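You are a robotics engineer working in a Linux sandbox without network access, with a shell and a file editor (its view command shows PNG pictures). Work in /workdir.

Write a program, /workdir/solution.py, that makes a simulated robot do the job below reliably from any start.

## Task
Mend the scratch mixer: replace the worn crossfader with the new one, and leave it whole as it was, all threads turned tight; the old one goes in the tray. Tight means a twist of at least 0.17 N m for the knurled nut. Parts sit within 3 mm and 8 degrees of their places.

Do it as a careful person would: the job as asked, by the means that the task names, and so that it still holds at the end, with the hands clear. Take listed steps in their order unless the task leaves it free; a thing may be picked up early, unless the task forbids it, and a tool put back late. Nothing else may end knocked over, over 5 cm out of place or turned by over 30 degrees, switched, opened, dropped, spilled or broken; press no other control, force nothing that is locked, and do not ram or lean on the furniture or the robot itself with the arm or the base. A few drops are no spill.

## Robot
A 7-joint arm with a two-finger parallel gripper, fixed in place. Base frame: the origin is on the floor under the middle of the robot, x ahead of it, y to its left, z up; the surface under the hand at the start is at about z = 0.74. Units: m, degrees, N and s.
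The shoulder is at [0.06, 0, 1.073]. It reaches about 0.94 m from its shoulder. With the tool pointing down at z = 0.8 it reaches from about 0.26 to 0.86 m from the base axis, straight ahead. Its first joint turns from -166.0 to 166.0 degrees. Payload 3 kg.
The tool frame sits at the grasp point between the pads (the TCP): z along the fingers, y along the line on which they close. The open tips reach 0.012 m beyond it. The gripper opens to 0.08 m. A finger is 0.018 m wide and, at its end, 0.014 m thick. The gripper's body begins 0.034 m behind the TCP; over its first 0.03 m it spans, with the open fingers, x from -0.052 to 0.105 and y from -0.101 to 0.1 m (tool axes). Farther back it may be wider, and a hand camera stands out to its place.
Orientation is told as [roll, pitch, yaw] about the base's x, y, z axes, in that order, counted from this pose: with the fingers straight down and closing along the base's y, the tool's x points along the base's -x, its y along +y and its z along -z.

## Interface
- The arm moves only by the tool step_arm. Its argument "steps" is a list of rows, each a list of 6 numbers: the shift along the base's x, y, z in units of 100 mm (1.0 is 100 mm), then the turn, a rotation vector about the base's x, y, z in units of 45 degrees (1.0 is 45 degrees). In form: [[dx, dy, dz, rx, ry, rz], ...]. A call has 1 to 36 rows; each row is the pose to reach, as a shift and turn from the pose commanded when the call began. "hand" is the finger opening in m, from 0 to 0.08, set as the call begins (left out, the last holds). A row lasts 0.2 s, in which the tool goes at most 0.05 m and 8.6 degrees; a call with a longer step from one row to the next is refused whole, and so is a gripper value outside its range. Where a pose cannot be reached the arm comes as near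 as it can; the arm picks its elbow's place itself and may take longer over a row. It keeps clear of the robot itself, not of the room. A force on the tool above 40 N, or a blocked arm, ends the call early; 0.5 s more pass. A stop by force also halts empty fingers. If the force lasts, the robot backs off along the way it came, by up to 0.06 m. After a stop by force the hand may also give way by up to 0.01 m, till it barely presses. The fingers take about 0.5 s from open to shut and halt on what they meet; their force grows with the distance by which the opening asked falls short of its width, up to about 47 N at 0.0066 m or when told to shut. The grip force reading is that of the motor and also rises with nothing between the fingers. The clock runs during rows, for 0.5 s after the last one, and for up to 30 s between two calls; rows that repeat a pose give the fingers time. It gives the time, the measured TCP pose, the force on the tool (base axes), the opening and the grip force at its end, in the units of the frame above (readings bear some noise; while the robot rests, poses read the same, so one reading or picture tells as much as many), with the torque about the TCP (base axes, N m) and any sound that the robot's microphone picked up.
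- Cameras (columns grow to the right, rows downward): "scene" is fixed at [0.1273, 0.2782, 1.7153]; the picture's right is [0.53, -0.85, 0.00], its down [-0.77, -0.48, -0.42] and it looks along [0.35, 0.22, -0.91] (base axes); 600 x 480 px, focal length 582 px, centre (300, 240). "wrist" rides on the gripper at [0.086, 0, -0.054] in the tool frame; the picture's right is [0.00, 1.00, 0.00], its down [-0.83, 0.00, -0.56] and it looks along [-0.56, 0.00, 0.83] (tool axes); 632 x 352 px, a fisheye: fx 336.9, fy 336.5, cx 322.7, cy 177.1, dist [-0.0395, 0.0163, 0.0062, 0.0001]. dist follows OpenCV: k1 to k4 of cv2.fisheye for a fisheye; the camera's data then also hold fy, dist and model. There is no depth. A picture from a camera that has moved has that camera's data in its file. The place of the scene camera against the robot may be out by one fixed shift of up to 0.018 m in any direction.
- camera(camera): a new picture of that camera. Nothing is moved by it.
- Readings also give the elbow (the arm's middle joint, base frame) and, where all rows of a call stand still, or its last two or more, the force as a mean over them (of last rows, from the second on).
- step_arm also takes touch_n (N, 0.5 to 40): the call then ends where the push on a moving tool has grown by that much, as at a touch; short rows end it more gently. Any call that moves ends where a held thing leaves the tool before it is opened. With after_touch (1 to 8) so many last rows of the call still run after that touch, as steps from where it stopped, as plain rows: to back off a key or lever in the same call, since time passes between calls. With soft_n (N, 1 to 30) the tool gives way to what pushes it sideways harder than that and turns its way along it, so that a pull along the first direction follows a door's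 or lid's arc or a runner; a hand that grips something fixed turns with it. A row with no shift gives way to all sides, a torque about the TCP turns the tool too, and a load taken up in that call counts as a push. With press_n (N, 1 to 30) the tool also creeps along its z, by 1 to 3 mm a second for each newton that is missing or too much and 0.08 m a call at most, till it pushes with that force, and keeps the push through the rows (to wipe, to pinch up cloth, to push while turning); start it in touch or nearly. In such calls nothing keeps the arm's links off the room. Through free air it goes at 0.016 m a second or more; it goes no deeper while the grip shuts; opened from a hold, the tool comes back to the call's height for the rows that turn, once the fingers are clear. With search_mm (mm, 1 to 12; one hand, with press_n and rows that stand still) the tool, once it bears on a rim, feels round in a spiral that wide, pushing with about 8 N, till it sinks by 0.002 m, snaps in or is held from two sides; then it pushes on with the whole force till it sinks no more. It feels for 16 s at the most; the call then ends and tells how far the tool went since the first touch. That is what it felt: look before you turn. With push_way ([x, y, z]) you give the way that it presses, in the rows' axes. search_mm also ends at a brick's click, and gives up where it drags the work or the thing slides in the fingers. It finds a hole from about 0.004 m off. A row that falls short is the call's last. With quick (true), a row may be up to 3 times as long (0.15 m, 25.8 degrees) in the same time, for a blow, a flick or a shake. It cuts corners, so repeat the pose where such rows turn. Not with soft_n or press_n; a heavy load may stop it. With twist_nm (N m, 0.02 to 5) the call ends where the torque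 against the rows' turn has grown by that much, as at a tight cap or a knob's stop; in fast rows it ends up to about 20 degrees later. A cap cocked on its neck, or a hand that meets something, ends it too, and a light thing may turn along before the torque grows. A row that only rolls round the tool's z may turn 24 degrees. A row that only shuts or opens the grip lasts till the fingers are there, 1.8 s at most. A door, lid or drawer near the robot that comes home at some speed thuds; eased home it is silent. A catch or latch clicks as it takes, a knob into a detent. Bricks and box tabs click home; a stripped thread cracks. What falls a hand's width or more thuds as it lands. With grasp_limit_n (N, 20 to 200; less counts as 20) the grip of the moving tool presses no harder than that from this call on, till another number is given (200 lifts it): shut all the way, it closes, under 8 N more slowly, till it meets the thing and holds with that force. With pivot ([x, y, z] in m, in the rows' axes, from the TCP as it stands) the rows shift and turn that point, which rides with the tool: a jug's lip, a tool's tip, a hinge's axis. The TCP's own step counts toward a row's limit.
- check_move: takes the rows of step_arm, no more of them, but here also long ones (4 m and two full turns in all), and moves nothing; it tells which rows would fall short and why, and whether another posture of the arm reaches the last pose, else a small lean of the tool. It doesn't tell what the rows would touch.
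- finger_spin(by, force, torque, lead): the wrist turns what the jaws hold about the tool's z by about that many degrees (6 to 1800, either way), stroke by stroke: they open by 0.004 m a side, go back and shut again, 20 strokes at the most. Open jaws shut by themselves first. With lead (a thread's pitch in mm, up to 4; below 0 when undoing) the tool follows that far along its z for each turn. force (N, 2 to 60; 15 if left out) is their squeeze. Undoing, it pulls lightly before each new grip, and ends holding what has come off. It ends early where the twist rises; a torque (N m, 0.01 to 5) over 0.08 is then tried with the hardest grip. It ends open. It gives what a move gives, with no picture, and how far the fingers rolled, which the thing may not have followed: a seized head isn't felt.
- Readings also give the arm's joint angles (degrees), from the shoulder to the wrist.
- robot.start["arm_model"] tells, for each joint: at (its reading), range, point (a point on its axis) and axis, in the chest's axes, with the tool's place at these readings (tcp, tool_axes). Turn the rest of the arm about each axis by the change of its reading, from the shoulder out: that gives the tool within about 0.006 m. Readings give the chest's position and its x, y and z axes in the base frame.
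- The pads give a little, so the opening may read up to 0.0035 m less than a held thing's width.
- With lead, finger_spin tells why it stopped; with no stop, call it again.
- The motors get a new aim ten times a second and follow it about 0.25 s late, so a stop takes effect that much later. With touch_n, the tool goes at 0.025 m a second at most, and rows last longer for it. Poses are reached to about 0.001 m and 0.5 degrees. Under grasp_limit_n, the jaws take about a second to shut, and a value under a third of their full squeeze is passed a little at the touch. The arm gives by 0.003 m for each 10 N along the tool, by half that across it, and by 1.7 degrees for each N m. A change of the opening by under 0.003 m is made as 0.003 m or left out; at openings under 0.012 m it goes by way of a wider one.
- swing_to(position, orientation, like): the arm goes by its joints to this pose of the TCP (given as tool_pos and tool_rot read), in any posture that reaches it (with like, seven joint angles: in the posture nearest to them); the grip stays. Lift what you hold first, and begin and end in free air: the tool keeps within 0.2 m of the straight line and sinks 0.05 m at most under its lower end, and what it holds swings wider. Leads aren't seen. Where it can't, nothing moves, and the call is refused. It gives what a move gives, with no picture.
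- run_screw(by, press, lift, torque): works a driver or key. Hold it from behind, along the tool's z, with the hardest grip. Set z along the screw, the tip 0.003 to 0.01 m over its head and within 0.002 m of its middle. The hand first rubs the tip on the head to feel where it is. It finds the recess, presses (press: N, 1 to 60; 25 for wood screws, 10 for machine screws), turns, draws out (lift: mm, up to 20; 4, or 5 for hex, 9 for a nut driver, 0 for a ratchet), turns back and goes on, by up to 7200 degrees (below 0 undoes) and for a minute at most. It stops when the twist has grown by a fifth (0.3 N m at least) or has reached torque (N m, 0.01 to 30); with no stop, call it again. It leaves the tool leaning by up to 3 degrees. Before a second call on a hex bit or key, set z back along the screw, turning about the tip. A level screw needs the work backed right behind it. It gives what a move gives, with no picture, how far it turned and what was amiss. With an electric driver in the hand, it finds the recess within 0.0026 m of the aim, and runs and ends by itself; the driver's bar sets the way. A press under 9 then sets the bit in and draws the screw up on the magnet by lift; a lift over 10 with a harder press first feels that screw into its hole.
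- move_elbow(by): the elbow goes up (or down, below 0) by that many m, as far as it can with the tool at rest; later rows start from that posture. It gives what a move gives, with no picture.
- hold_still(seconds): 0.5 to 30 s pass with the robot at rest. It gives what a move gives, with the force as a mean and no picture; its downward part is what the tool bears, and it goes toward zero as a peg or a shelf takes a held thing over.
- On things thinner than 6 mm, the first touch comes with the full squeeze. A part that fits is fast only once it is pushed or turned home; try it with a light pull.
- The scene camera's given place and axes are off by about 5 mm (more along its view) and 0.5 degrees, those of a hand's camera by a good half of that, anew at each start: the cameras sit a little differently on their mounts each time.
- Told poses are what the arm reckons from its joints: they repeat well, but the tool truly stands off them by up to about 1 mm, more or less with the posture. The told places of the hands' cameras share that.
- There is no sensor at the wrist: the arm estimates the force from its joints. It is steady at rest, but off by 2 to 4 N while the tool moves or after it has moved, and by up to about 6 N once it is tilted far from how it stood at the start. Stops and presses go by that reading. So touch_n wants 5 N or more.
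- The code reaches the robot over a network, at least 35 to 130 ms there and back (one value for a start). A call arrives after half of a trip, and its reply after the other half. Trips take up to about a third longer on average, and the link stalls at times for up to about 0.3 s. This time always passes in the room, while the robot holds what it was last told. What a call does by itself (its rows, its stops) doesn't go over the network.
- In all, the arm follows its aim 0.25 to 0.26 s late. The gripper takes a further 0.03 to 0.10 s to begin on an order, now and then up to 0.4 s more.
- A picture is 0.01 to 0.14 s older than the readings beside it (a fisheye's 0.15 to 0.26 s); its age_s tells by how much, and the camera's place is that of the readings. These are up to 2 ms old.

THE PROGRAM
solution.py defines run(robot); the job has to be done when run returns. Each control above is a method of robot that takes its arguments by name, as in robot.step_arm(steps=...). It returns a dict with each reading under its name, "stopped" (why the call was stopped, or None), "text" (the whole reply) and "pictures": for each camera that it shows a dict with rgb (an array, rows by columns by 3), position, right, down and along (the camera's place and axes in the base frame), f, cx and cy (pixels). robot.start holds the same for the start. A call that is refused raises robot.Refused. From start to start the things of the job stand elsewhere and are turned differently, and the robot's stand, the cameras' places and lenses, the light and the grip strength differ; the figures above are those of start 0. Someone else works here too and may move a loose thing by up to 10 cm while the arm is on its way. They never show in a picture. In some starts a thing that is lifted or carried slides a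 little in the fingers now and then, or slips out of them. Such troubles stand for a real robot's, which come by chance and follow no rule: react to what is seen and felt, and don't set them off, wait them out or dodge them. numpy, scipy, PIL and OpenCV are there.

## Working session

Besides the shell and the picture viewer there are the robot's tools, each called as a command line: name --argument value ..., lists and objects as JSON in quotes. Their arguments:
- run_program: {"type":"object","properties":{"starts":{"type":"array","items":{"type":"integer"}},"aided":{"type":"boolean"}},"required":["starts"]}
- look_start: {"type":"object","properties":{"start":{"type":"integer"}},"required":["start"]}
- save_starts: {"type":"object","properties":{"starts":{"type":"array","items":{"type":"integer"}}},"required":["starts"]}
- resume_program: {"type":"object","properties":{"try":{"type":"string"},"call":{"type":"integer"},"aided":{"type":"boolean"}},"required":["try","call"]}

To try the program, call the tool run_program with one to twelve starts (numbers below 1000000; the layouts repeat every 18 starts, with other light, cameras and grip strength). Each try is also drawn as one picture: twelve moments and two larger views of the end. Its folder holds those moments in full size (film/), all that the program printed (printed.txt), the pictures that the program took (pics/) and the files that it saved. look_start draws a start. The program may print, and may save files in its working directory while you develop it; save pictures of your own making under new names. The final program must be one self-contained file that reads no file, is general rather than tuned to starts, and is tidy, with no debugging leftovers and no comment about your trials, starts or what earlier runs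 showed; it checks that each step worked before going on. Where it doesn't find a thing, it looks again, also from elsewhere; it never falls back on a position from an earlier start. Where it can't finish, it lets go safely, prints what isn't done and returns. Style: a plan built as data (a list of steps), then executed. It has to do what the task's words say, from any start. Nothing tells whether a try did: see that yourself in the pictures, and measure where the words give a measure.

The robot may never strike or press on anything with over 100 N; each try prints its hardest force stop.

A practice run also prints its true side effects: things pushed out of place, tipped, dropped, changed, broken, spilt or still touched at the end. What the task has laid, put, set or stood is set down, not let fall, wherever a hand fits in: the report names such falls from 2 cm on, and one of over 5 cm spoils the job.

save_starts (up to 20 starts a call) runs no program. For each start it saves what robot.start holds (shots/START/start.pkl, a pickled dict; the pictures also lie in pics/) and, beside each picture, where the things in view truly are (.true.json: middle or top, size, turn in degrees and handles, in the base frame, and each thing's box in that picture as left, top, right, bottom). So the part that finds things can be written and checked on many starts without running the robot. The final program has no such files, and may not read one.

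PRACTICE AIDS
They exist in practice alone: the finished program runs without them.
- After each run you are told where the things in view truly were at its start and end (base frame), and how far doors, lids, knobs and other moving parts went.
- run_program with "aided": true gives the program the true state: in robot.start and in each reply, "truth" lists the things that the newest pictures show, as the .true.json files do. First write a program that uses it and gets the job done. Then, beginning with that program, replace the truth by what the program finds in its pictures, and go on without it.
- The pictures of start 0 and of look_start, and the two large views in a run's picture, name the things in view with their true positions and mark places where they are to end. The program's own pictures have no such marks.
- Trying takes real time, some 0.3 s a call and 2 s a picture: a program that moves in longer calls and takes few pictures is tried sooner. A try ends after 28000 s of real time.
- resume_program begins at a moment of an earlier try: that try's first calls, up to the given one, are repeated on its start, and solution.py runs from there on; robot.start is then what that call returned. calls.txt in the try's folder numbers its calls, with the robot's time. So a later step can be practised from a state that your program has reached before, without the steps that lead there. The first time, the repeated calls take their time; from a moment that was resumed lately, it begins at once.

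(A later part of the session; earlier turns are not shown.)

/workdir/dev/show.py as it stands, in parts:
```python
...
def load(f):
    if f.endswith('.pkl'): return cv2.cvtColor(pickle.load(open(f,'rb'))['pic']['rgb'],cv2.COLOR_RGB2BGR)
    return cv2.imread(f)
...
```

run_program --starts '[1036,1037,1038,1039,1040,1041,1042,1043,1044,1045,1046,1047]'

```text
start 1036: the program ran to its end; ended at 746 s after 414 calls; force stops 0; side effects: none; picture: runs/070_start1036/film.png
truly, at the start (base frame, m): scratch mixer middle [0.73, -0.12, 0.781], turned -134.0 degrees; fader cover middle [0.674, -0.068, 0.804], turned -134.0 degrees; fader cap middle [0.674, -0.068, 0.824], turned -134.0 degrees; new crossfader middle [0.636, -0.324, 0.751], turned 162.0 degrees; knurled nut middle [0.71, -0.031, 0.82], turned -134.0 degrees; knurled nut middle [0.639, -0.105, 0.82], turned -134.0 degrees; worn crossfader middle [0.674, -0.068, 0.805], turned -134.0 degrees; scrap tray top [0.82, 0.049, 0.744], turned -128.0 degrees; spare part holder middle [0.562, -0.194, 0.747], turned -135.0 degrees; scratch mixer channel two fader middle [0.723, -0.17, 0.801], slid to 0.036 (shut 0.0, open 0.045); scratch mixer channel one fader middle [0.778, -0.112, 0.801], slid to 0.036 (shut 0.0, open 0.045); scratch mixer channel two gain knob middle [0.745, -0.223, 0.803], turned to 0.0 degrees (shut -140.0, open 140.0); speaker driver middle [0.371, -0.315, 0.748], turned -135.0 degrees
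truly, at the end (base frame, m): scratch mixer middle [0.728, -0.119, 0.781], turned -134.0 degrees; fader cover middle [0.674, -0.066, 0.804], turned -134.0 degrees; fader cap middle [0.673, -0.066, 0.824], turned -135.0 degrees; new crossfader middle [0.673, -0.066, 0.805], turned 46.0 degrees; knurled nut middle [0.709, -0.029, 0.82], turned 156.0 degrees; knurled nut middle [0.638, -0.102, 0.82], turned 164.0 degrees; worn crossfader middle [0.846, 0.049, 0.755], turned -91.0 degrees; scrap tray top [0.82, 0.049, 0.744], turned -128.0 degrees; spare part holder middle [0.562, -0.194, 0.747], turned -135.0 degrees; speaker driver middle [0.371, -0.315, 0.748], turned -135.0 degrees
truly, parts that move: scratch mixer channel two fader slides from 0 (shut) to 45 (open) mm: 36 at the start, 36 to 36 on the way, 36 at the end; scratch mixer channel one fader slides from 0 (shut) to 45 (open) mm: 36 at the start, 36 to 36 on the way, 36 at the end; scratch mixer channel two gain knob turns from -140 (shut) to 140 (open) degrees: 0 at the start, 0 to 0 on the way, -0 at the end; scratch mixer channel one gain knob turns from -140 (shut) to 140 (open) degrees: 0 at the start, 0 to 0 on the way, -0 at the end
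stand the new fader up: the new fader slipped out of the fingers
Done: the new fader is in, the mixer is whole and the worn fader is in the tray.

start 1037: the program ran to its end; ended at 711 s after 450 calls; force stops 0; side effects: none; picture: runs/070_start1037/film.png
truly, at the start (base frame, m): scratch mixer middle [0.594, 0.395, 0.781], turned -97.0 degrees; fader cover middle [0.519, 0.405, 0.804], turned -97.0 degrees; fader cap middle [0.519, 0.405, 0.824], turned -97.0 degrees; new crossfader middle [0.724, 0.216, 0.751], turned 178.0 degrees; knurled nut middle [0.526, 0.456, 0.82], turned -97.0 degrees; knurled nut middle [0.512, 0.355, 0.82], turned -97.0 degrees; worn crossfader middle [0.519, 0.405, 0.805], turned -97.0 degrees; scrap tray top [0.618, 0.605, 0.744], turned -99.0 degrees; scratch mixer channel two fader middle [0.618, 0.352, 0.801], slid to 0.036 (shut 0.0, open 0.045); scratch mixer channel two gain knob middle [0.667, 0.321, 0.803], turned to 0.0 degrees (shut -140.0, open 140.0); spare part holder middle [0.635, 0.21, 0.747], turned -90.0 degrees; scratch mixer channel one fader middle [0.629, 0.431, 0.801], slid to 0.036 (shut 0.0, open 0.045); speaker driver middle [0.585, -0.01, 0.748], turned -90.0 degrees; scratch mixer channel one gain knob middle [0.684, 0.448, 0.803], turned to 0.0 degrees (shut -140.0, open 140.0)
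truly, at the end (base frame, m): scratch mixer middle [0.594, 0.395, 0.781], turned -97.0 degrees; fader cover middle [0.519, 0.405, 0.804], turned -97.0 degrees; fader cap middle [0.526, 0.217, 0.749], turned -15.0 degrees; new crossfader middle [0.739, 0.27, 0.751], turned 177.0 degrees; knurled nut middle [0.526, 0.456, 0.82], turned -97.0 degrees; knurled nut middle [0.526, 0.157, 0.748], turned -85.0 degrees; worn crossfader middle [0.519, 0.405, 0.805], turned -97.0 degrees; scrap tray top [0.618, 0.605, 0.744], turned -99.0 degrees; scratch mixer channel two gain knob middle [0.667, 0.321, 0.803], turned to 0.0 degrees (shut -140.0, open 140.0); scratch mixer channel two fader middle [0.618, 0.352, 0.801], slid to 0.036 (shut 0.0, open 0.045); spare part holder middle [0.635, 0.21, 0.747], turned -90.0 degrees; leaflet middle [0.913, 0.275, 0.873], turned -94.0 degrees; scratch mixer channel one gain knob middle [0.684, 0.448, 0.803], turned to 0.0 degrees (shut -140.0, open 140.0); scratch mixer channel one fader middle [0.629, 0.431, 0.801], slid to 0.036 (shut 0.0, open 0.045); grille cap middle [0.68, -0.01, 0.75], turned -90.0 degrees; ear pad middle [0.775, -0.015, 0.749], turned -90.0 degrees
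truly, parts that move: scratch mixer channel two fader slides from 0 (shut) to 45 (open) mm: 36 at the start, 36 to 36 on the way, 36 at the end; scratch mixer channel two gain knob turns from -140 (shut) to 140 (open) degrees: 0 at the start, 0 to 0 on the way, 0 at the end; scratch mixer channel one fader slides from 0 (shut) to 45 (open) mm: 36 at the start, 36 to 36 on the way, 36 at the end; scratch mixer channel one gain knob turns from -140 (shut) to 140 (open) degrees: 0 at the start, 0 to 0 on the way, 0 at the end
stand the new fader up: the new fader is no longer where it was
stand the new fader up: the new fader slipped out of the fingers
stand the new fader up: the fingers missed the new fader
stand the new fader up: the new fader is not to be found
stand the new fader up: the fingers missed the new fader
stand the new fader up: the new fader slipped out of the fingers
stand the new fader up: the new fader is not to be found
stand the new fader up: the fingers missed the new fader
stand the new fader up: the fingers missed the new fader
stand the new fader up: the new fader is not to be found
stand the new fader up: the fingers missed the new fader
stand the new fader up: the fingers missed the new fader
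stand the new fader up: the new fader is not to be found
stand the new fader up: the fingers missed the new fader
Not done: stand the new fader up; undo the left nut; lift off the cover; put the worn fader in the tray; plug in the new fader; put the cover back; do the left nut up tight; do the right nut up tight; push the cap on; take the hand away

start 1038: the program ran to its end; ended at 710 s after 369 calls; force stops 0; side effects: none; picture: runs/070_start1038/film.png
truly, at the start (base frame, m): scratch mixer middle [0.474, 0.456, 0.781], turned -76.0 degrees; fader cover middle [0.4, 0.438, 0.804], turned -76.0 degrees; fader cap middle [0.4, 0.438, 0.824], turned -76.0 degrees; new crossfader middle [0.393, 0.242, 0.751], turned -145.0 degrees; knurled nut middle [0.388, 0.488, 0.82], turned -76.0 degrees; knurled nut middle [0.412, 0.388, 0.82], turned -76.0 degrees; worn crossfader middle [0.4, 0.438, 0.805], turned -76.0 degrees; scrap tray top [0.502, 0.661, 0.744], turned -88.0 degrees
truly, at the end (base frame, m): scratch mixer middle [0.469, 0.452, 0.781], turned -76.0 degrees; fader cover middle [0.396, 0.433, 0.804], turned -76.0 degrees; fader cap middle [0.396, 0.433, 0.823], turned -76.0 degrees; new crossfader middle [0.396, 0.433, 0.805], turned -76.0 degrees; knurled nut middle [0.383, 0.483, 0.82], turned -126.0 degrees; knurled nut middle [0.408, 0.384, 0.82], turned -66.0 degrees; worn crossfader middle [0.484, 0.652, 0.755], turned -121.0 degrees; scrap tray top [0.502, 0.662, 0.744], turned -88.0 degrees; scratch mixer channel two fader middle [0.508, 0.42, 0.801], slid to 0.036 (shut 0.0, open 0.045); spare part holder middle [0.485, 0.26, 0.747], turned -90.0 degrees; scratch mixer channel one fader middle [0.488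, 0.498, 0.801], slid to 0.036 (shut 0.0, open 0.045); scratch mixer channel two gain knob middle [0.564, 0.41, 0.803], turned to 0.0 degrees (shut -140.0, open 140.0)
truly, parts that move: scratch mixer channel one fader slides from 0 (shut) to 45 (open) mm: 36 at the start, 36 to 36 on the way, 36 at the end; scratch mixer channel two fader slides from 0 (shut) to 45 (open) mm: 36 at the start, 36 to 36 on the way, 36 at the end; scratch mixer channel one gain knob turns from -140 (shut) to 140 (open) degrees: 0 at the start, 0 to 0 on the way, 0 at the end; scratch mixer channel two gain knob turns from -140 (shut) to 140 (open) degrees: 0 at the start, 0 to 0 on the way, 0 at the end
Done: the new fader is in, the mixer is whole and the worn fader is in the tray.

start 1039: the program ran to its end; ended at 690 s after 369 calls; force stops 0; side effects: none; picture: runs/070_start1039/film.png
truly, at the start (base frame, m): scratch mixer middle [0.676, 0.358, 0.781], turned -84.0 degrees; fader cover middle [0.6, 0.35, 0.804], turned -84.0 degrees; fader cap middle [0.6, 0.35, 0.824], turned -84.0 degrees; new crossfader middle [0.68, 0.113, 0.751], turned 26.0 degrees; knurled nut middle [0.595, 0.401, 0.82], turned -84.0 degrees; knurled nut middle [0.605, 0.3, 0.82], turned -84.0 degrees; worn crossfader middle [0.6, 0.35, 0.805], turned -84.0 degrees; scrap tray top [0.64, 0.564, 0.744], turned -86.0 degrees
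truly, at the end (base frame, m): scratch mixer middle [0.672, 0.357, 0.781], turned -85.0 degrees; fader cover middle [0.596, 0.35, 0.804], turned -85.0 degrees; fader cap middle [0.596, 0.35, 0.824], turned -85.0 degrees; new crossfader middle [0.596, 0.35, 0.805], turned -85.0 degrees; knurled nut middle [0.591, 0.401, 0.82], turned -137.0 degrees; knurled nut middle [0.601, 0.299, 0.82], turned -96.0 degrees; worn crossfader middle [0.638, 0.559, 0.759], turned -135.0 degrees; scrap tray top [0.64, 0.564, 0.744], turned -86.0 degrees
truly, parts that move: scratch mixer channel two fader slides from 0 (shut) to 45 (open) mm: 36 at the start, 36 to 36 on the way, 36 at the end; scratch mixer channel one fader slides from 0 (shut) to 45 (open) mm: 36 at the start, 36 to 36 on the way, 36 at the end; scratch mixer channel two gain knob turns from -140 (shut) to 140 (open) degrees: 0 at the start, 0 to 0 on the way, 0 at the end; scratch mixer channel one gain knob turns from -140 (shut) to 140 (open) degrees: 0 at the start, 0 to 0 on the way, 0 at the end
Done: the new fader is in, the mixer is whole and the worn fader is in the tray.

start 1040: the program ran to its end; ended at 712 s after 371 calls; force stops 0; side effects: none; picture: runs/070_start1040/film.png
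truly, at the start (base frame, m): scratch mixer middle [0.631, 0.406, 0.781], turned -82.0 degrees; fader cover middle [0.556, 0.396, 0.804], turned -82.0 degrees; fader cap middle [0.556, 0.396, 0.824], turned -82.0 degrees; new crossfader middle [0.635, 0.124, 0.751], turned 91.0 degrees; knurled nut middle [0.549, 0.446, 0.82], turned -82.0 degrees; knurled nut middle [0.563, 0.345, 0.82], turned -82.0 degrees; worn crossfader middle [0.556, 0.396, 0.805], turned -82.0 degrees; scrap tray top [0.548, 0.631, 0.744], turned -94.0 degrees; speaker driver middle [0.535, -0.01, 0.748], turned -90.0 degrees; spare part holder middle [0.585, 0.21, 0.747], turned -90.0 degrees; grille cap middle [0.63, -0.01, 0.75], turned -90.0 degrees; felt ring middle [0.535, -0.09, 0.749], turned -90.0 degrees; scratch mixer channel two fader middle [0.666, 0.371, 0.801], slid to 0.036 (shut 0.0, open 0.045); ear pad middle [0.725, -0.015, 0.749], turned -90.0 degrees; scratch mixer channel two gain knob middle [0.721, 0.354, 0.803], turned to 0.0 degrees (shut -140.0, open 140.0)
truly, at the end (base frame, m): scratch mixer middle [0.63, 0.404, 0.781], turned -82.0 degrees; fader cover middle [0.555, 0.393, 0.804], turned -82.0 degrees; fader cap middle [0.555, 0.393, 0.823], turned -82.0 degrees; new crossfader middle [0.555, 0.393, 0.805], turned -82.0 degrees; knurled nut middle [0.547, 0.443, 0.82], turned -135.0 degrees; knurled nut middle [0.562, 0.343, 0.82], turned -101.0 degrees; worn crossfader middle [0.55, 0.615, 0.764], turned -135.0 degrees; scrap tray top [0.549, 0.632, 0.744], turned -94.0 degrees; spare part holder middle [0.585, 0.21, 0.747], turned -90.0 degrees
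truly, parts that move: scratch mixer channel two fader slides from 0 (shut) to 45 (open) mm: 36 at the start, 36 to 36 on the way, 36 at the end; scratch mixer channel two gain knob turns from -140 (shut) to 140 (open) degrees: 0 at the start, 0 to 0 on the way, -0 at the end; scratch mixer channel one fader slides from 0 (shut) to 45 (open) mm: 36 at the start, 36 to 36 on the way, 36 at the end; scratch mixer channel one gain knob turns from -140 (shut) to 140 (open) degrees: 0 at the start, 0 to 0 on the way, -0 at the end
Done: the new fader is in, the mixer is whole and the worn fader is in the tray.

start 1041: the program ran to its end; ended at 692 s after 372 calls; force stops 0; side effects: none; picture: runs/070_start1041/film.png
truly, at the start (base frame, m): scratch mixer middle [0.613, 0.358, 0.781], turned -102.0 degrees; fader cover middle [0.538, 0.374, 0.804], turned -102.0 degrees; fader cap middle [0.538, 0.374, 0.824], turned -102.0 degrees; new crossfader middle [0.619, 0.056, 0.751], turned -115.0 degrees; knurled nut middle [0.549, 0.424, 0.82], turned -102.0 degrees; knurled nut middle [0.527, 0.325, 0.82], turned -102.0 degrees; worn crossfader middle [0.538, 0.374, 0.805], turned -102.0 degrees; scrap tray top [0.671, 0.56, 0.744], turned -93.0 degrees; scratch mixer channel two fader middle [0.633, 0.313, 0.801], slid to 0.036 (shut 0.0, open 0.045); scratch mixer channel two gain knob middle [0.679, 0.278, 0.803], turned to 0.0 degrees (shut -140.0, open 140.0); scratch mixer channel one fader middle [0.65, 0.391, 0.801], slid to 0.036 (shut 0.0, open 0.045); spare part holder middle [0.635, 0.16, 0.747], turned -90.0 degrees; scratch mixer channel one gain knob middle [0.706, 0.403, 0.803], turned to 0.0 degrees (shut -140.0, open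 140.0)
truly, at the end (base frame, m): scratch mixer middle [0.61, 0.358, 0.781], turned -103.0 degrees; fader cover middle [0.536, 0.375, 0.804], turned -103.0 degrees; fader cap middle [0.536, 0.375, 0.823], turned -103.0 degrees; new crossfader middle [0.536, 0.375, 0.805], turned -103.0 degrees; knurled nut middle [0.547, 0.424, 0.82], turned -179.0 degrees; knurled nut middle [0.525, 0.325, 0.82], turned -138.0 degrees; worn crossfader middle [0.687, 0.538, 0.755], turned 48.0 degrees; scrap tray top [0.671, 0.56, 0.744], turned -93.0 degrees; scratch mixer channel two fader middle [0.63, 0.312, 0.801], slid to 0.036 (shut 0.0, open 0.045)
truly, parts that move: scratch mixer channel two fader slides from 0 (shut) to 45 (open) mm: 36 at the start, 36 to 36 on the way, 36 at the end; scratch mixer channel two gain knob turns from -140 (shut) to 140 (open) degrees: 0 at the start, 0 to 0 on the way, -0 at the end; scratch mixer channel one fader slides from 0 (shut) to 45 (open) mm: 36 at the start, 36 to 36 on the way, 36 at the end; scratch mixer channel one gain knob turns from -140 (shut) to 140 (open) degrees: 0 at the start, 0 to 0 on the way, -0 at the end
Done: the new fader is in, the mixer is whole and the worn fader is in the tray.

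start 1042: the program ran to its end; ended at 702 s after 370 calls; force stops 0; side effects: none; picture: runs/070_start1042/film.png
truly, at the start (base frame, m): scratch mixer middle [0.531, 0.298, 0.781], turned -89.0 degrees; fader cover middle [0.455, 0.298, 0.804], turned -89.0 degrees; fader cap middle [0.455, 0.298, 0.824], turned -89.0 degrees; new crossfader middle [0.49, 0.023, 0.751], turned 180.0 degrees; knurled nut middle [0.455, 0.348, 0.82], turned -89.0 degrees; knurled nut middle [0.456, 0.247, 0.82], turned -89.0 degrees; worn crossfader middle [0.455, 0.298, 0.805], turned -89.0 degrees; scrap tray top [0.48, 0.522, 0.744], turned -90.0 degrees; spare part holder middle [0.585, 0.11, 0.747], turned -90.0 degrees; speaker driver middle [0.535, -0.11, 0.748], turned -90.0 degrees; scratch mixer channel two gain knob middle [0.614, 0.235, 0.803], turned to 0.0 degrees (shut -140.0, open 140.0); grille cap middle [0.63, -0.11, 0.75], turned -90.0 degrees; scratch mixer channel two fader middle [0.561, 0.259, 0.801], slid to 0.036 (shut 0.0, open 0.045); felt ring middle [0.535, -0.19, 0.749], turned -90.0 degrees; ear pad middle [0.725, -0.115, 0.749], turned -90.0 degrees; scratch mixer channel one fader middle [0.56, 0.339, 0.801], slid to 0.036 (shut 0.0, open 0.045)
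truly, at the end (base frame, m): scratch mixer middle [0.528, 0.296, 0.781], turned -89.0 degrees; fader cover middle [0.453, 0.294, 0.804], turned -89.0 degrees; fader cap middle [0.452, 0.294, 0.823], turned -89.0 degrees; new crossfader middle [0.452, 0.294, 0.805], turned -89.0 degrees; knurled nut middle [0.451, 0.345, 0.82], turned -140.0 degrees; knurled nut middle [0.454, 0.243, 0.82], turned -140.0 degrees; worn crossfader middle [0.481, 0.513, 0.764], turned -135.0 degrees; scrap tray top [0.48, 0.522, 0.744], turned -90.0 degrees; scratch mixer channel two fader middle [0.559, 0.257, 0.801], slid to 0.036 (shut 0.0, open 0.045); scratch mixer channel one fader middle [0.557, 0.337, 0.801], slid to 0.036 (shut 0.0, open 0.045); scratch mixer channel two gain knob middle [0.612, 0.234, 0.803], turned to 0.0 degrees (shut -140.0, open 140.0); scratch mixer channel one gain knob middle [0.609, 0.362, 0.803], turned to 0.0 degrees (shut -140.0, open 140.0); spare part holder middle [0.585, 0.11, 0.747], turned -90.0 degrees
truly, parts that move: scratch mixer channel two gain knob turns from -140 (shut) to 140 (open) degrees: 0 at the start, 0 to 0 on the way, 0 at the end; scratch mixer channel two fader slides from 0 (shut) to 45 (open) mm: 36 at the start, 36 to 36 on the way, 36 at the end; scratch mixer channel one fader slides from 0 (shut) to 45 (open) mm: 36 at the start, 36 to 36 on the way, 36 at the end; scratch mixer channel one gain knob turns from -140 (shut) to 140 (open) degrees: 0 at the start, 0 to 0 on the way, 0 at the end
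Done: the new fader is in, the mixer is whole and the worn fader is in the tray.

start 1043: the program ran to its end; ended at 699 s after 375 calls; force stops 0; side effects: none; picture: runs/070_start1043/film.png
truly, at the start (base frame, m): scratch mixer middle [0.491, 0.415, 0.781], turned -101.0 degrees; fader cover middle [0.416, 0.429, 0.804], turned -101.0 degrees; fader cap middle [0.416, 0.429, 0.824], turned -101.0 degrees; new crossfader middle [0.602, 0.229, 0.751], turned 63.0 degrees; knurled nut middle [0.426, 0.479, 0.82], turned -101.0 degrees; knurled nut middle [0.407, 0.379, 0.82], turned -101.0 degrees; worn crossfader middle [0.416, 0.429, 0.805], turned -101.0 degrees; scrap tray top [0.483, 0.625, 0.744], turned -102.0 degrees; scratch mixer channel two fader middle [0.513, 0.371, 0.801], slid to 0.036 (shut 0.0, open 0.045); scratch mixer channel two gain knob middle [0.56, 0.337, 0.803], turned to 0.0 degrees (shut -140.0, open 140.0); scratch mixer channel one fader middle [0.527, 0.449, 0.801], slid to 0.036 (shut 0.0, open 0.045); spare part holder middle [0.535, 0.21, 0.747], turned -90.0 degrees; scratch mixer channel one gain knob middle [0.583, 0.463, 0.803], turned to 0.0 degrees (shut -140.0, open 140.0); speaker driver middle [0.485, -0.01, 0.748], turned -90.0 degrees
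truly, at the end (base frame, m): scratch mixer middle [0.49, 0.411, 0.781], turned -99.0 degrees; fader cover middle [0.415, 0.424, 0.804], turned -100.0 degrees; fader cap middle [0.415, 0.423, 0.823], turned -100.0 degrees; new crossfader middle [0.415, 0.423, 0.805], turned -99.0 degrees; knurled nut middle [0.423, 0.474, 0.82], turned 171.0 degrees; knurled nut middle [0.407, 0.373, 0.82], turned -162.0 degrees; worn crossfader middle [0.479, 0.609, 0.764], turned -135.0 degrees; scrap tray top [0.483, 0.626, 0.744], turned -102.0 degrees; scratch mixer channel two fader middle [0.512, 0.367, 0.801], slid to 0.036 (shut 0.0, open 0.045); scratch mixer channel two gain knob middle [0.56, 0.334, 0.803], turned to 0.0 degrees (shut -140.0, open 140.0); scratch mixer channel one fader middle [0.526, 0.445, 0.801], slid to 0.036 (shut 0.0, open 0.045); spare part holder middle [0.535, 0.21, 0.747], turned -90.0 degrees
truly, parts that move: scratch mixer channel two fader slides from 0 (shut) to 45 (open) mm: 36 at the start, 36 to 36 on the way, 36 at the end; scratch mixer channel two gain knob turns from -140 (shut) to 140 (open) degrees: 0 at the start, 0 to 0 on the way, 0 at the end; scratch mixer channel one fader slides from 0 (shut) to 45 (open) mm: 36 at the start, 36 to 36 on the way, 36 at the end; scratch mixer channel one gain knob turns from -140 (shut) to 140 (open) degrees: 0 at the start, 0 to 0 on the way, 0 at the end
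Done: the new fader is in, the mixer is whole and the worn fader is in the tray.

start 1044: the program ran to its end; ended at 775 s after 426 calls; force stops 0; side effects: none; picture: runs/070_start1044/film.png
truly, at the start (base frame, m): scratch mixer middle [0.443, 0.406, 0.781], turned -101.0 degrees; fader cover middle [0.369, 0.42, 0.804], turned -101.0 degrees; fader cap middle [0.369, 0.42, 0.824], turned -101.0 degrees; new crossfader middle [0.658, 0.228, 0.751], turned 13.0 degrees; knurled nut middle [0.378, 0.47, 0.82], turned -101.0 degrees; knurled nut middle [0.359, 0.37, 0.82], turned -101.0 degrees; worn crossfader middle [0.369, 0.42, 0.805], turned -101.0 degrees; scrap tray top [0.471, 0.618, 0.744], turned -100.0 degrees; scratch mixer channel two fader middle [0.465, 0.361, 0.801], slid to 0.036 (shut 0.0, open 0.045); scratch mixer channel one fader middle [0.48, 0.44, 0.801], slid to 0.036 (shut 0.0, open 0.045); scratch mixer channel two gain knob middle [0.512, 0.328, 0.803], turned to 0.0 degrees (shut -140.0, open 140.0); scratch mixer channel one gain knob middle [0.536, 0.454, 0.803], turned to 0.0 degrees (shut -140.0, open 140.0); spare part holder middle [0.485, 0.21, 0.747], turned -90.0 degrees; tray middle [0.471, 0.618, 0.752], turned -100.0 degrees
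truly, at the end (base frame, m): scratch mixer middle [0.442, 0.4, 0.781], turned -99.0 degrees; fader cover middle [0.368, 0.413, 0.804], turned -99.0 degrees; fader cap middle [0.367, 0.412, 0.823], turned -99.0 degrees; new crossfader middle [0.367, 0.412, 0.805], turned -99.0 degrees; knurled nut middle [0.375, 0.463, 0.82], turned -178.0 degrees; knurled nut middle [0.359, 0.362, 0.82], turned -153.0 degrees; worn crossfader middle [0.47, 0.6, 0.764], turned -60.0 degrees; scrap tray top [0.472, 0.619, 0.744], turned -100.0 degrees; scratch mixer channel two fader middle [0.465, 0.356, 0.801], slid to 0.036 (shut 0.0, open 0.045); scratch mixer channel two gain knob middle [0.513, 0.324, 0.803], turned to 0.0 degrees (shut -140.0, open 140.0); scratch mixer channel one fader middle [0.478, 0.435, 0.801], slid to 0.036 (shut 0.0, open 0.045); spare part holder middle [0.485, 0.21, 0.747], turned -90.0 degrees; scratch mixer channel one gain knob middle [0.533, 0.451, 0.803], turned to 0.0 degrees (shut -140.0, open 140.0)
truly, parts that move: scratch mixer channel two fader slides from 0 (shut) to 45 (open) mm: 36 at the start, 36 to 36 on the way, 36 at the end; scratch mixer channel one fader slides from 0 (shut) to 45 (open) mm: 36 at the start, 36 to 36 on the way, 36 at the end; scratch mixer channel two gain knob turns from -140 (shut) to 140 (open) degrees: 0 at the start, 0 to 0 on the way, 0 at the end; scratch mixer channel one gain knob turns from -140 (shut) to 140 (open) degrees: 0 at the start, 0 to 0 on the way, 0 at the end
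push the cap on: the cap is no longer where it was
Done: the new fader is in, the mixer is whole and the worn fader is in the tray.

start 1045: the program ran to its end; ended at 716 s after 375 calls; force stops 0; side effects: none; picture: runs/070_start1045/film.png
truly, at the start (base frame, m): scratch mixer middle [0.652, 0.472, 0.781], turned -85.0 degrees; fader cover middle [0.576, 0.466, 0.804], turned -85.0 degrees; fader cap middle [0.576, 0.466, 0.824], turned -85.0 degrees; new crossfader middle [0.725, 0.285, 0.751], turned -24.0 degrees; knurled nut middle [0.572, 0.517, 0.82], turned -85.0 degrees; knurled nut middle [0.581, 0.415, 0.82], turned -85.0 degrees; worn crossfader middle [0.576, 0.466, 0.805], turned -85.0 degrees; scrap tray top [0.52, 0.67, 0.744], turned -83.0 degrees; spare part holder middle [0.585, 0.26, 0.747], turned -90.0 degrees; speaker driver middle [0.535, 0.04, 0.748], turned -90.0 degrees; scratch mixer channel two fader middle [0.685, 0.435, 0.801], slid to 0.036 (shut 0.0, open 0.045)
truly, at the end (base frame, m): scratch mixer middle [0.651, 0.472, 0.781], turned -86.0 degrees; fader cover middle [0.576, 0.466, 0.804], turned -85.0 degrees; fader cap middle [0.575, 0.466, 0.824], turned -86.0 degrees; new crossfader middle [0.575, 0.466, 0.805], turned -86.0 degrees; knurled nut middle [0.571, 0.517, 0.82], turned -148.0 degrees; knurled nut middle [0.579, 0.415, 0.82], turned -104.0 degrees; worn crossfader middle [0.505, 0.665, 0.755], turned -119.0 degrees; scrap tray top [0.52, 0.67, 0.744], turned -83.0 degrees; spare part holder middle [0.585, 0.26, 0.747], turned -90.0 degrees
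truly, parts that move: scratch mixer channel two fader slides from 0 (shut) to 45 (open) mm: 36 at the start, 36 to 36 on the way, 36 at the end; scratch mixer channel one fader slides from 0 (shut) to 45 (open) mm: 36 at the start, 36 to 36 on the way, 36 at the end; scratch mixer channel two gain knob turns from -140 (shut) to 140 (open) degrees: 0 at the start, 0 to 0 on the way, -0 at the end; scratch mixer channel one gain knob turns from -140 (shut) to 140 (open) degrees: 0 at the start, 0 to 0 on the way, -0 at the end
Done: the new fader is in, the mixer is whole and the worn fader is in the tray.

start 1046: the program ran to its end; ended at 712 s after 371 calls; force stops 0; side effects: none; picture: runs/070_start1046/film.png
truly, at the start (base frame, m): scratch mixer middle [0.687, 0.442, 0.781], turned -96.0 degrees; fader cover middle [0.612, 0.451, 0.804], turned -96.0 degrees; fader cap middle [0.612, 0.451, 0.824], turned -96.0 degrees; new crossfader middle [0.465, 0.373, 0.751], turned 172.0 degrees; knurled nut middle [0.617, 0.501, 0.82], turned -96.0 degrees; knurled nut middle [0.606, 0.4, 0.82], turned -96.0 degrees; worn crossfader middle [0.612, 0.451, 0.805], turned -96.0 degrees; scrap tray top [0.578, 0.636, 0.744], turned -96.0 degrees; speaker driver middle [0.535, 0.04, 0.748], turned -90.0 degrees; felt ring middle [0.535, -0.04, 0.749], turned -90.0 degrees; grille cap middle [0.63, 0.04, 0.75], turned -90.0 degrees; ear cup middle [0.655, -0.091, 0.753], turned -90.0 degrees; ear pad middle [0.725, 0.035, 0.749], turned -90.0 degrees; spare part holder middle [0.585, 0.26, 0.747], turned -90.0 degrees
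truly, at the end (base frame, m): scratch mixer middle [0.687, 0.441, 0.781], turned -96.0 degrees; fader cover middle [0.612, 0.449, 0.804], turned -96.0 degrees; fader cap middle [0.611, 0.449, 0.824], turned -96.0 degrees; new crossfader middle [0.611, 0.449, 0.805], turned -96.0 degrees; knurled nut middle [0.617, 0.5, 0.82], turned -169.0 degrees; knurled nut middle [0.606, 0.398, 0.82], turned -159.0 degrees; worn crossfader middle [0.578, 0.628, 0.764], turned -136.0 degrees; scrap tray top [0.578, 0.636, 0.744], turned -96.0 degrees; spare part holder middle [0.585, 0.26, 0.747], turned -90.0 degrees; speaker driver middle [0.535, 0.04, 0.748], turned -90.0 degrees
truly, parts that move: scratch mixer channel one fader slides from 0 (shut) to 45 (open) mm: 36 at the start, 36 to 36 on the way, 36 at the end; scratch mixer channel two fader slides from 0 (shut) to 45 (open) mm: 36 at the start, 36 to 36 on the way, 36 at the end; scratch mixer channel one gain knob turns from -140 (shut) to 140 (open) degrees: 0 at the start, 0 to 0 on the way, 0 at the end; scratch mixer channel two gain knob turns from -140 (shut) to 140 (open) degrees: 0 at the start, 0 to 0 on the way, 0 at the end
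Done: the new fader is in, the mixer is whole and the worn fader is in the tray.

start 1047: the program ran to its end; ended at 696 s after 374 calls; force stops 1, the hardest at 40 N; side effects: none; picture: runs/070_start1047/film.png
truly, at the start (base frame, m): scratch mixer middle [0.68, 0.472, 0.781], turned -88.0 degrees; fader cover middle [0.604, 0.47, 0.804], turned -88.0 degrees; fader cap middle [0.604, 0.47, 0.824], turned -88.0 degrees; new crossfader middle [0.472, 0.348, 0.751], turned -81.0 degrees; knurled nut middle [0.602, 0.52, 0.82], turned -88.0 degrees; knurled nut middle [0.605, 0.419, 0.82], turned -88.0 degrees; worn crossfader middle [0.604, 0.47, 0.805], turned -88.0 degrees; scrap tray top [0.542, 0.658, 0.744], turned -88.0 degrees; speaker driver middle [0.535, 0.04, 0.748], turned -90.0 degrees; spare part holder middle [0.585, 0.26, 0.747], turned -90.0 degrees; grille cap middle [0.63, 0.04, 0.75], turned -90.0 degrees; felt ring middle [0.535, -0.04, 0.749], turned -90.0 degrees; ear pad middle [0.725, 0.035, 0.749], turned -90.0 degrees; ear cup middle [0.655, -0.091, 0.753], turned -90.0 degrees; scratch mixer channel two fader middle [0.71, 0.433, 0.801], slid to 0.036 (shut 0.0, open 0.045); scratch mixer channel two gain knob middle [0.764, 0.411, 0.803], turned to 0.0 degrees (shut -140.0, open 140.0)
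truly, at the end (base frame, m): scratch mixer middle [0.677, 0.472, 0.781], turned -89.0 degrees; fader cover middle [0.602, 0.47, 0.804], turned -89.0 degrees; fader cap middle [0.601, 0.471, 0.824], turned -89.0 degrees; new crossfader middle [0.601, 0.471, 0.805], turned -89.0 degrees; knurled nut middle [0.6, 0.521, 0.82], turned -154.0 degrees; knurled nut middle [0.602, 0.419, 0.82], turned -104.0 degrees; worn crossfader middle [0.543, 0.649, 0.764], turned -135.0 degrees; scrap tray top [0.542, 0.658, 0.744], turned -88.0 degrees; spare part holder middle [0.585, 0.26, 0.747], turned -90.0 degrees
truly, parts that move: scratch mixer channel two fader slides from 0 (shut) to 45 (open) mm: 36 at the start, 36 to 36 on the way, 36 at the end; scratch mixer channel two gain knob turns from -140 (shut) to 140 (open) degrees: 0 at the start, 0 to 0 on the way, -0 at the end; scratch mixer channel one fader slides from 0 (shut) to 45 (open) mm: 36 at the start, 36 to 36 on the way, 36 at the end; scratch mixer channel one gain knob turns from -140 (shut) to 140 (open) degrees: 0 at the start, 0 to 0 on the way, -0 at the end
Done: the new fader is in, the mixer is whole and the worn fader is in the tray.
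```

```bash
cd /workdir; ls runs/070_start1037; ls runs/070_start1037/pics | wc -l; sed -n '95,200p' runs/070_start1037/calls.txt | cut -c1-200; cat /tmp/sh.py
```

```text
calls.txt
film
film.png
pics
printed.txt
solution.py
272
95 181.0 s step_arm
96 181.1 s camera
97 182.1 s check_move
98 185.1 s step_arm
99 185.2 s camera
100 186.2 s step_arm
101 190.6 s step_arm
102 192.1 s step_arm
103 192.2 s camera
104 193.1 s step_arm
105 194.1 s step_arm
106 196.1 s step_arm
107 196.2 s check_move
108 197.9 s step_arm
109 198.0 s camera
110 199.6 s check_move
111 201.6 s step_arm
112 201.7 s camera
113 201.8 s camera
114 202.9 s step_arm
115 207.3 s step_arm
116 208.5 s step_arm
117 209.5 s step_arm
118 211.5 s step_arm
119 211.6 s check_move
120 213.2 s step_arm
121 213.2 s camera
122 214.4 s check_move
123 215.6 s step_arm
124 215.7 s camera
125 218.3 s check_move
126 219.9 s step_arm
127 220.0 s camera
128 223.0 s check_move
129 224.9 s step_arm
130 225.0 s camera
131 226.2 s check_move
132 228.0 s step_arm
133 228.1 s camera
134 229.8 s check_move
135 231.1 s step_arm
136 231.2 s camera
137 235.0 s check_move
138 236.4 s step_arm
139 236.5 s camera
140 238.3 s check_move
141 240.8 s step_arm
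142 240.9 s camera
143 244.2 s check_move
144 246.2 s step_arm
145 246.3 s camera
146 249.1 s check_move
147 251.9 s step_arm
148 252.0 s camera
149 256.1 s check_move
150 257.3 s step_arm
151 257.3 s camera
152 261.9 s check_move
153 263.0 s step_arm
154 263.1 s camera
155 264.0 s check_move
156 265.8 s step_arm
157 265.9 s camera
158 269.7 s step_arm
159 269.8 s camera
160 273.3 s check_move
161 276.3 s step_arm
162 276.4 s camera
163 279.6 s step_arm
164 279.7 s camera
165 283.1 s check_move
166 285.9 s step_arm
167 286.0 s camera
168 286.2 s check_move
169 287.8 s step_arm
170 287.9 s camera
171 293.4 s step_arm
172 293.5 s camera
173 296.3 s step_arm
174 297.7 s move_elbow
175 298.7 s step_arm
176 298.8 s camera
177 302.8 s step_arm
178 302.9 s camera
179 306.2 s step_arm
180 306.3 s check_move
181 309.5 s step_arm
182 309.6 s camera
183 311.4 s check_move
184 313.4 s step_arm
185 313.5 s camera
186 313.7 s camera
187 314.7 s step_arm
188 319.1 s step_arm
189 320.3 s step_arm
190 321.3 s step_arm
191 323.3 s step_arm
192 323.4 s check_move
193 325.0 s step_arm
194 325.1 s camera
195 326.9 s check_move
196 328.9 s step_arm
197 329.0 s camera
198 330.1 s step_arm
199 334.5 s step_arm
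200 335.7 s step_arm
import sys; exec(open('/workdir/dev/t.py').read())
run=sys.argv[1]; ns=sys.argv[2:]
ims=[cv2.resize(cv2.convertScaleAbs(cv2.imread(f'/workdir/runs/{run}/pics/{int(n):03d}_wrist.png'),alpha=1.4),None,fx=.8,fy=.8,interpolation=cv2.INTER_AREA) for n in ns]
sheet(ims,3,labels=ns)
```

View /workdir/runs/070_start1037/film.png

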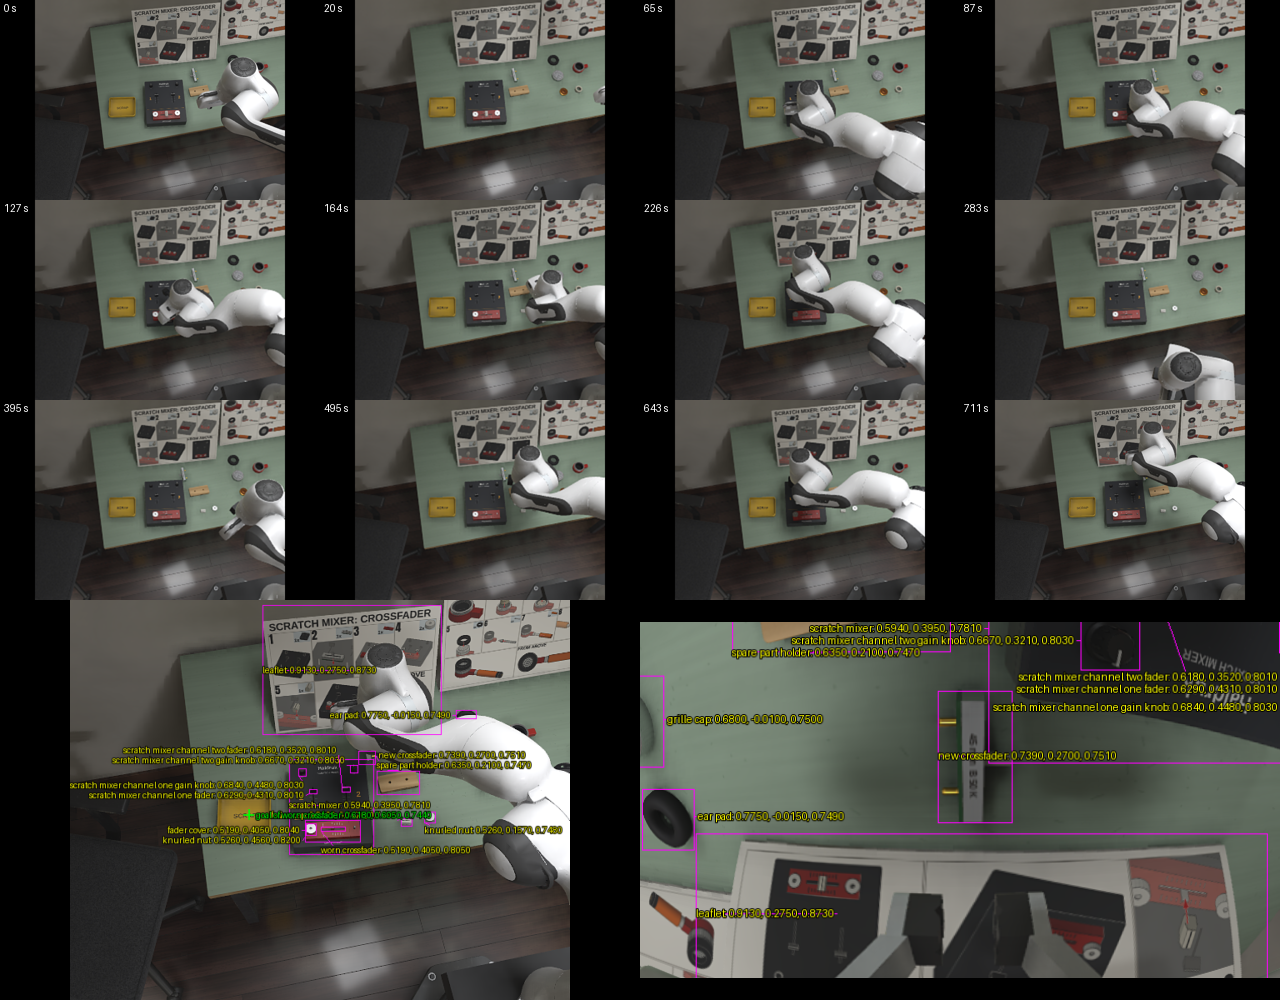

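```bash
cd /workdir; ls runs/070_start1037/pics | grep png | tr '\n' ' ' | cut -c1-1200; python3 - <<'E'
import json,glob
for f in sorted(glob.glob('/workdir/runs/070_start1037/pics/*wrist.json'))[18:34]:
    d=json.load(open(f)); print(f[-14:],{k:[round(x,3) for x in d[k]] for k in ('position','right','along')})
E
```

```text
000_scene.png 000_wrist.png 001_scene.png 003_wrist.png 006_wrist.png 008_wrist.png 010_wrist.png 012_wrist.png 017_wrist.png 019_wrist.png 022_wrist.png 029_wrist.png 032_wrist.png 034_wrist.png 038_wrist.png 042_wrist.png 045_wrist.png 054_wrist.png 060_wrist.png 062_wrist.png 103_wrist.png 108_wrist.png 112_wrist.png 115_wrist.png 120_wrist.png 124_wrist.png 129_wrist.png 135_wrist.png 138_wrist.png 139_wrist.png 148_wrist.png 152_wrist.png 155_wrist.png 158_wrist.png 162_wrist.png 165_wrist.png 168_wrist.png 172_wrist.png 175_wrist.png 179_wrist.png 182_wrist.png 185_wrist.png 189_wrist.png 191_wrist.png 194_wrist.png 196_wrist.png 200_wrist.png 203_wrist.png 205_wrist.png 210_wrist.png 212_wrist.png 216_wrist.png 219_wrist.png 220_wrist.png 229_wrist.png 232_wrist.png 237_wrist.png 243_wrist.png 246_wrist.png 249_wrist.png 253_wrist.png 256_wrist.png 259_wrist.png 262_wrist.png 265_wrist.png 269_wrist.png 272_wrist.png 275_wrist.png 278_wrist.png 280_wrist.png 284_wrist.png 286_wrist.png 289_wrist.png 292_wrist.png 295_wrist.png 297_wrist.png 299_wrist.png 302_wrist.png 306_wrist.png 309_wrist.png 310_wrist.png 319_wrist.png 322_wrist.png 323_wrist.png 332_wrist.png 335_wrist.
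103_wrist.json {'position': [0.548, 0.072, 0.867], 'right': [-0.968, -0.253, 0.002], 'along': [-0.143, 0.541, -0.829]}
108_wrist.json {'position': [0.549, 0.072, 0.866], 'right': [-0.965, -0.262, -0.001], 'along': [-0.147, 0.546, -0.825]}
112_wrist.json {'position': [0.627, 0.122, 0.919], 'right': [-0.88, 0.475, -0.003], 'along': [0.269, 0.494, -0.827]}
115_wrist.json {'position': [0.639, 0.213, 0.876], 'right': [0.031, 1.0, 0.0], 'along': [0.561, -0.017, -0.828]}
120_wrist.json {'position': [0.627, 0.121, 0.92], 'right': [-0.878, 0.479, -0.003], 'along': [0.271, 0.491, -0.828]}
124_wrist.json {'position': [0.653, 0.271, 0.882], 'right': [0.052, 0.999, -0.0], 'along': [0.565, -0.03, -0.825]}
129_wrist.json {'position': [0.654, 0.271, 0.827], 'right': [0.046, 0.999, -0.001], 'along': [0.565, -0.026, -0.825]}
135_wrist.json {'position': [0.591, 0.15, 0.919], 'right': [-0.907, 0.422, -0.004], 'along': [0.242, 0.513, -0.824]}
138_wrist.json {'position': [0.651, 0.265, 0.887], 'right': [0.03, 1.0, 0.004], 'along': [0.558, -0.014, -0.83]}
139_wrist.json {'position': [0.651, 0.265, 0.887], 'right': [0.03, 1.0, 0.004], 'along': [0.558, -0.013, -0.83]}
148_wrist.json {'position': [0.589, 0.149, 0.92], 'right': [-0.907, 0.422, -0.001], 'along': [0.239, 0.512, -0.825]}
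152_wrist.json {'position': [0.603, 0.148, 0.995], 'right': [-0.756, 0.655, -0.005], 'along': [0.371, 0.421, -0.828]}
155_wrist.json {'position': [0.664, 0.106, 0.995], 'right': [-0.942, -0.337, -0.004], 'along': [-0.186, 0.53, -0.828]}
158_wrist.json {'position': [0.632, 0.315, 0.919], 'right': [-0.972, 0.233, -0.002], 'along': [0.133, 0.549, -0.825]}
162_wrist.json {'position': [0.72, 0.243, 0.995], 'right': [-0.885, -0.465, -0.0], 'along': [-0.26, 0.494, -0.83]}
165_wrist.json {'position': [0.542, 0.173, 0.994], 'right': [-0.947, 0.322, 0.001], 'along': [0.181, 0.538, -0.823]}
```

```bash
cd /workdir && cmp solution.py old/final_070.py && echo same && wc -l solution.py && cat runs/070_start1037/printed.txt | head -60 && ls runs/070_start1037 && sed -n 90,160p runs/070_start1037/calls.txt
```

```text
same
1821 solution.py
stand the new fader up: the new fader is no longer where it was
stand the new fader up: the new fader slipped out of the fingers
stand the new fader up: the fingers missed the new fader
stand the new fader up: the new fader is not to be found
stand the new fader up: the fingers missed the new fader
stand the new fader up: the new fader slipped out of the fingers
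stand the new fader up: the new fader is not to be found
stand the new fader up: the fingers missed the new fader
stand the new fader up: the fingers missed the new fader
stand the new fader up: the new fader is not to be found
stand the new fader up: the fingers missed the new fader
stand the new fader up: the fingers missed the new fader
stand the new fader up: the new fader is not to be found
stand the new fader up: the fingers missed the new fader
Not done: stand the new fader up; undo the left nut; lift off the cover; put the worn fader in the tray; plug in the new fader; put the cover back; do the left nut up tight; do the right nut up tight; push the cap on; take the hand away
calls.txt
film
film.png
pics
printed.txt
solution.py
90 176.7 s step_arm
91 176.8 s camera
92 177.9 s step_arm
93 179.3 s step_arm
94 179.4 s check_move
95 181.0 s step_arm
96 181.1 s camera
97 182.1 s check_move
98 185.1 s step_arm
99 185.2 s camera
100 186.2 s step_arm
101 190.6 s step_arm
102 192.1 s step_arm
103 192.2 s camera
104 193.1 s step_arm
105 194.1 s step_arm
106 196.1 s step_arm
107 196.2 s check_move
108 197.9 s step_arm
109 198.0 s camera
110 199.6 s check_move
111 201.6 s step_arm
112 201.7 s camera
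113 201.8 s camera
114 202.9 s step_arm
115 207.3 s step_arm
116 208.5 s step_arm
117 209.5 s step_arm
118 211.5 s step_arm
119 211.6 s check_move
120 213.2 s step_arm
121 213.2 s camera
122 214.4 s check_move
123 215.6 s step_arm
124 215.7 s camera
125 218.3 s check_move
126 219.9 s step_arm
127 220.0 s camera
128 223.0 s check_move
129 224.9 s step_arm
130 225.0 s camera
131 226.2 s check_move
132 228.0 s step_arm
133 228.1 s camera
134 229.8 s check_move
135 231.1 s step_arm
136 231.2 s camera
137 235.0 s check_move
138 236.4 s step_arm
139 236.5 s camera
140 238.3 s check_move
141 240.8 s step_arm
142 240.9 s camera
143 244.2 s check_move
144 246.2 s step_arm
145 246.3 s camera
146 249.1 s check_move
147 251.9 s step_arm
148 252.0 s camera
149 256.1 s check_move
150 257.3 s step_arm
151 257.3 s camera
152 261.9 s check_move
153 263.0 s step_arm
154 263.1 s camera
155 264.0 s check_move
156 265.8 s step_arm
157 265.9 s camera
158 269.7 s step_arm
159 269.8 s camera
160 273.3 s check_move
```

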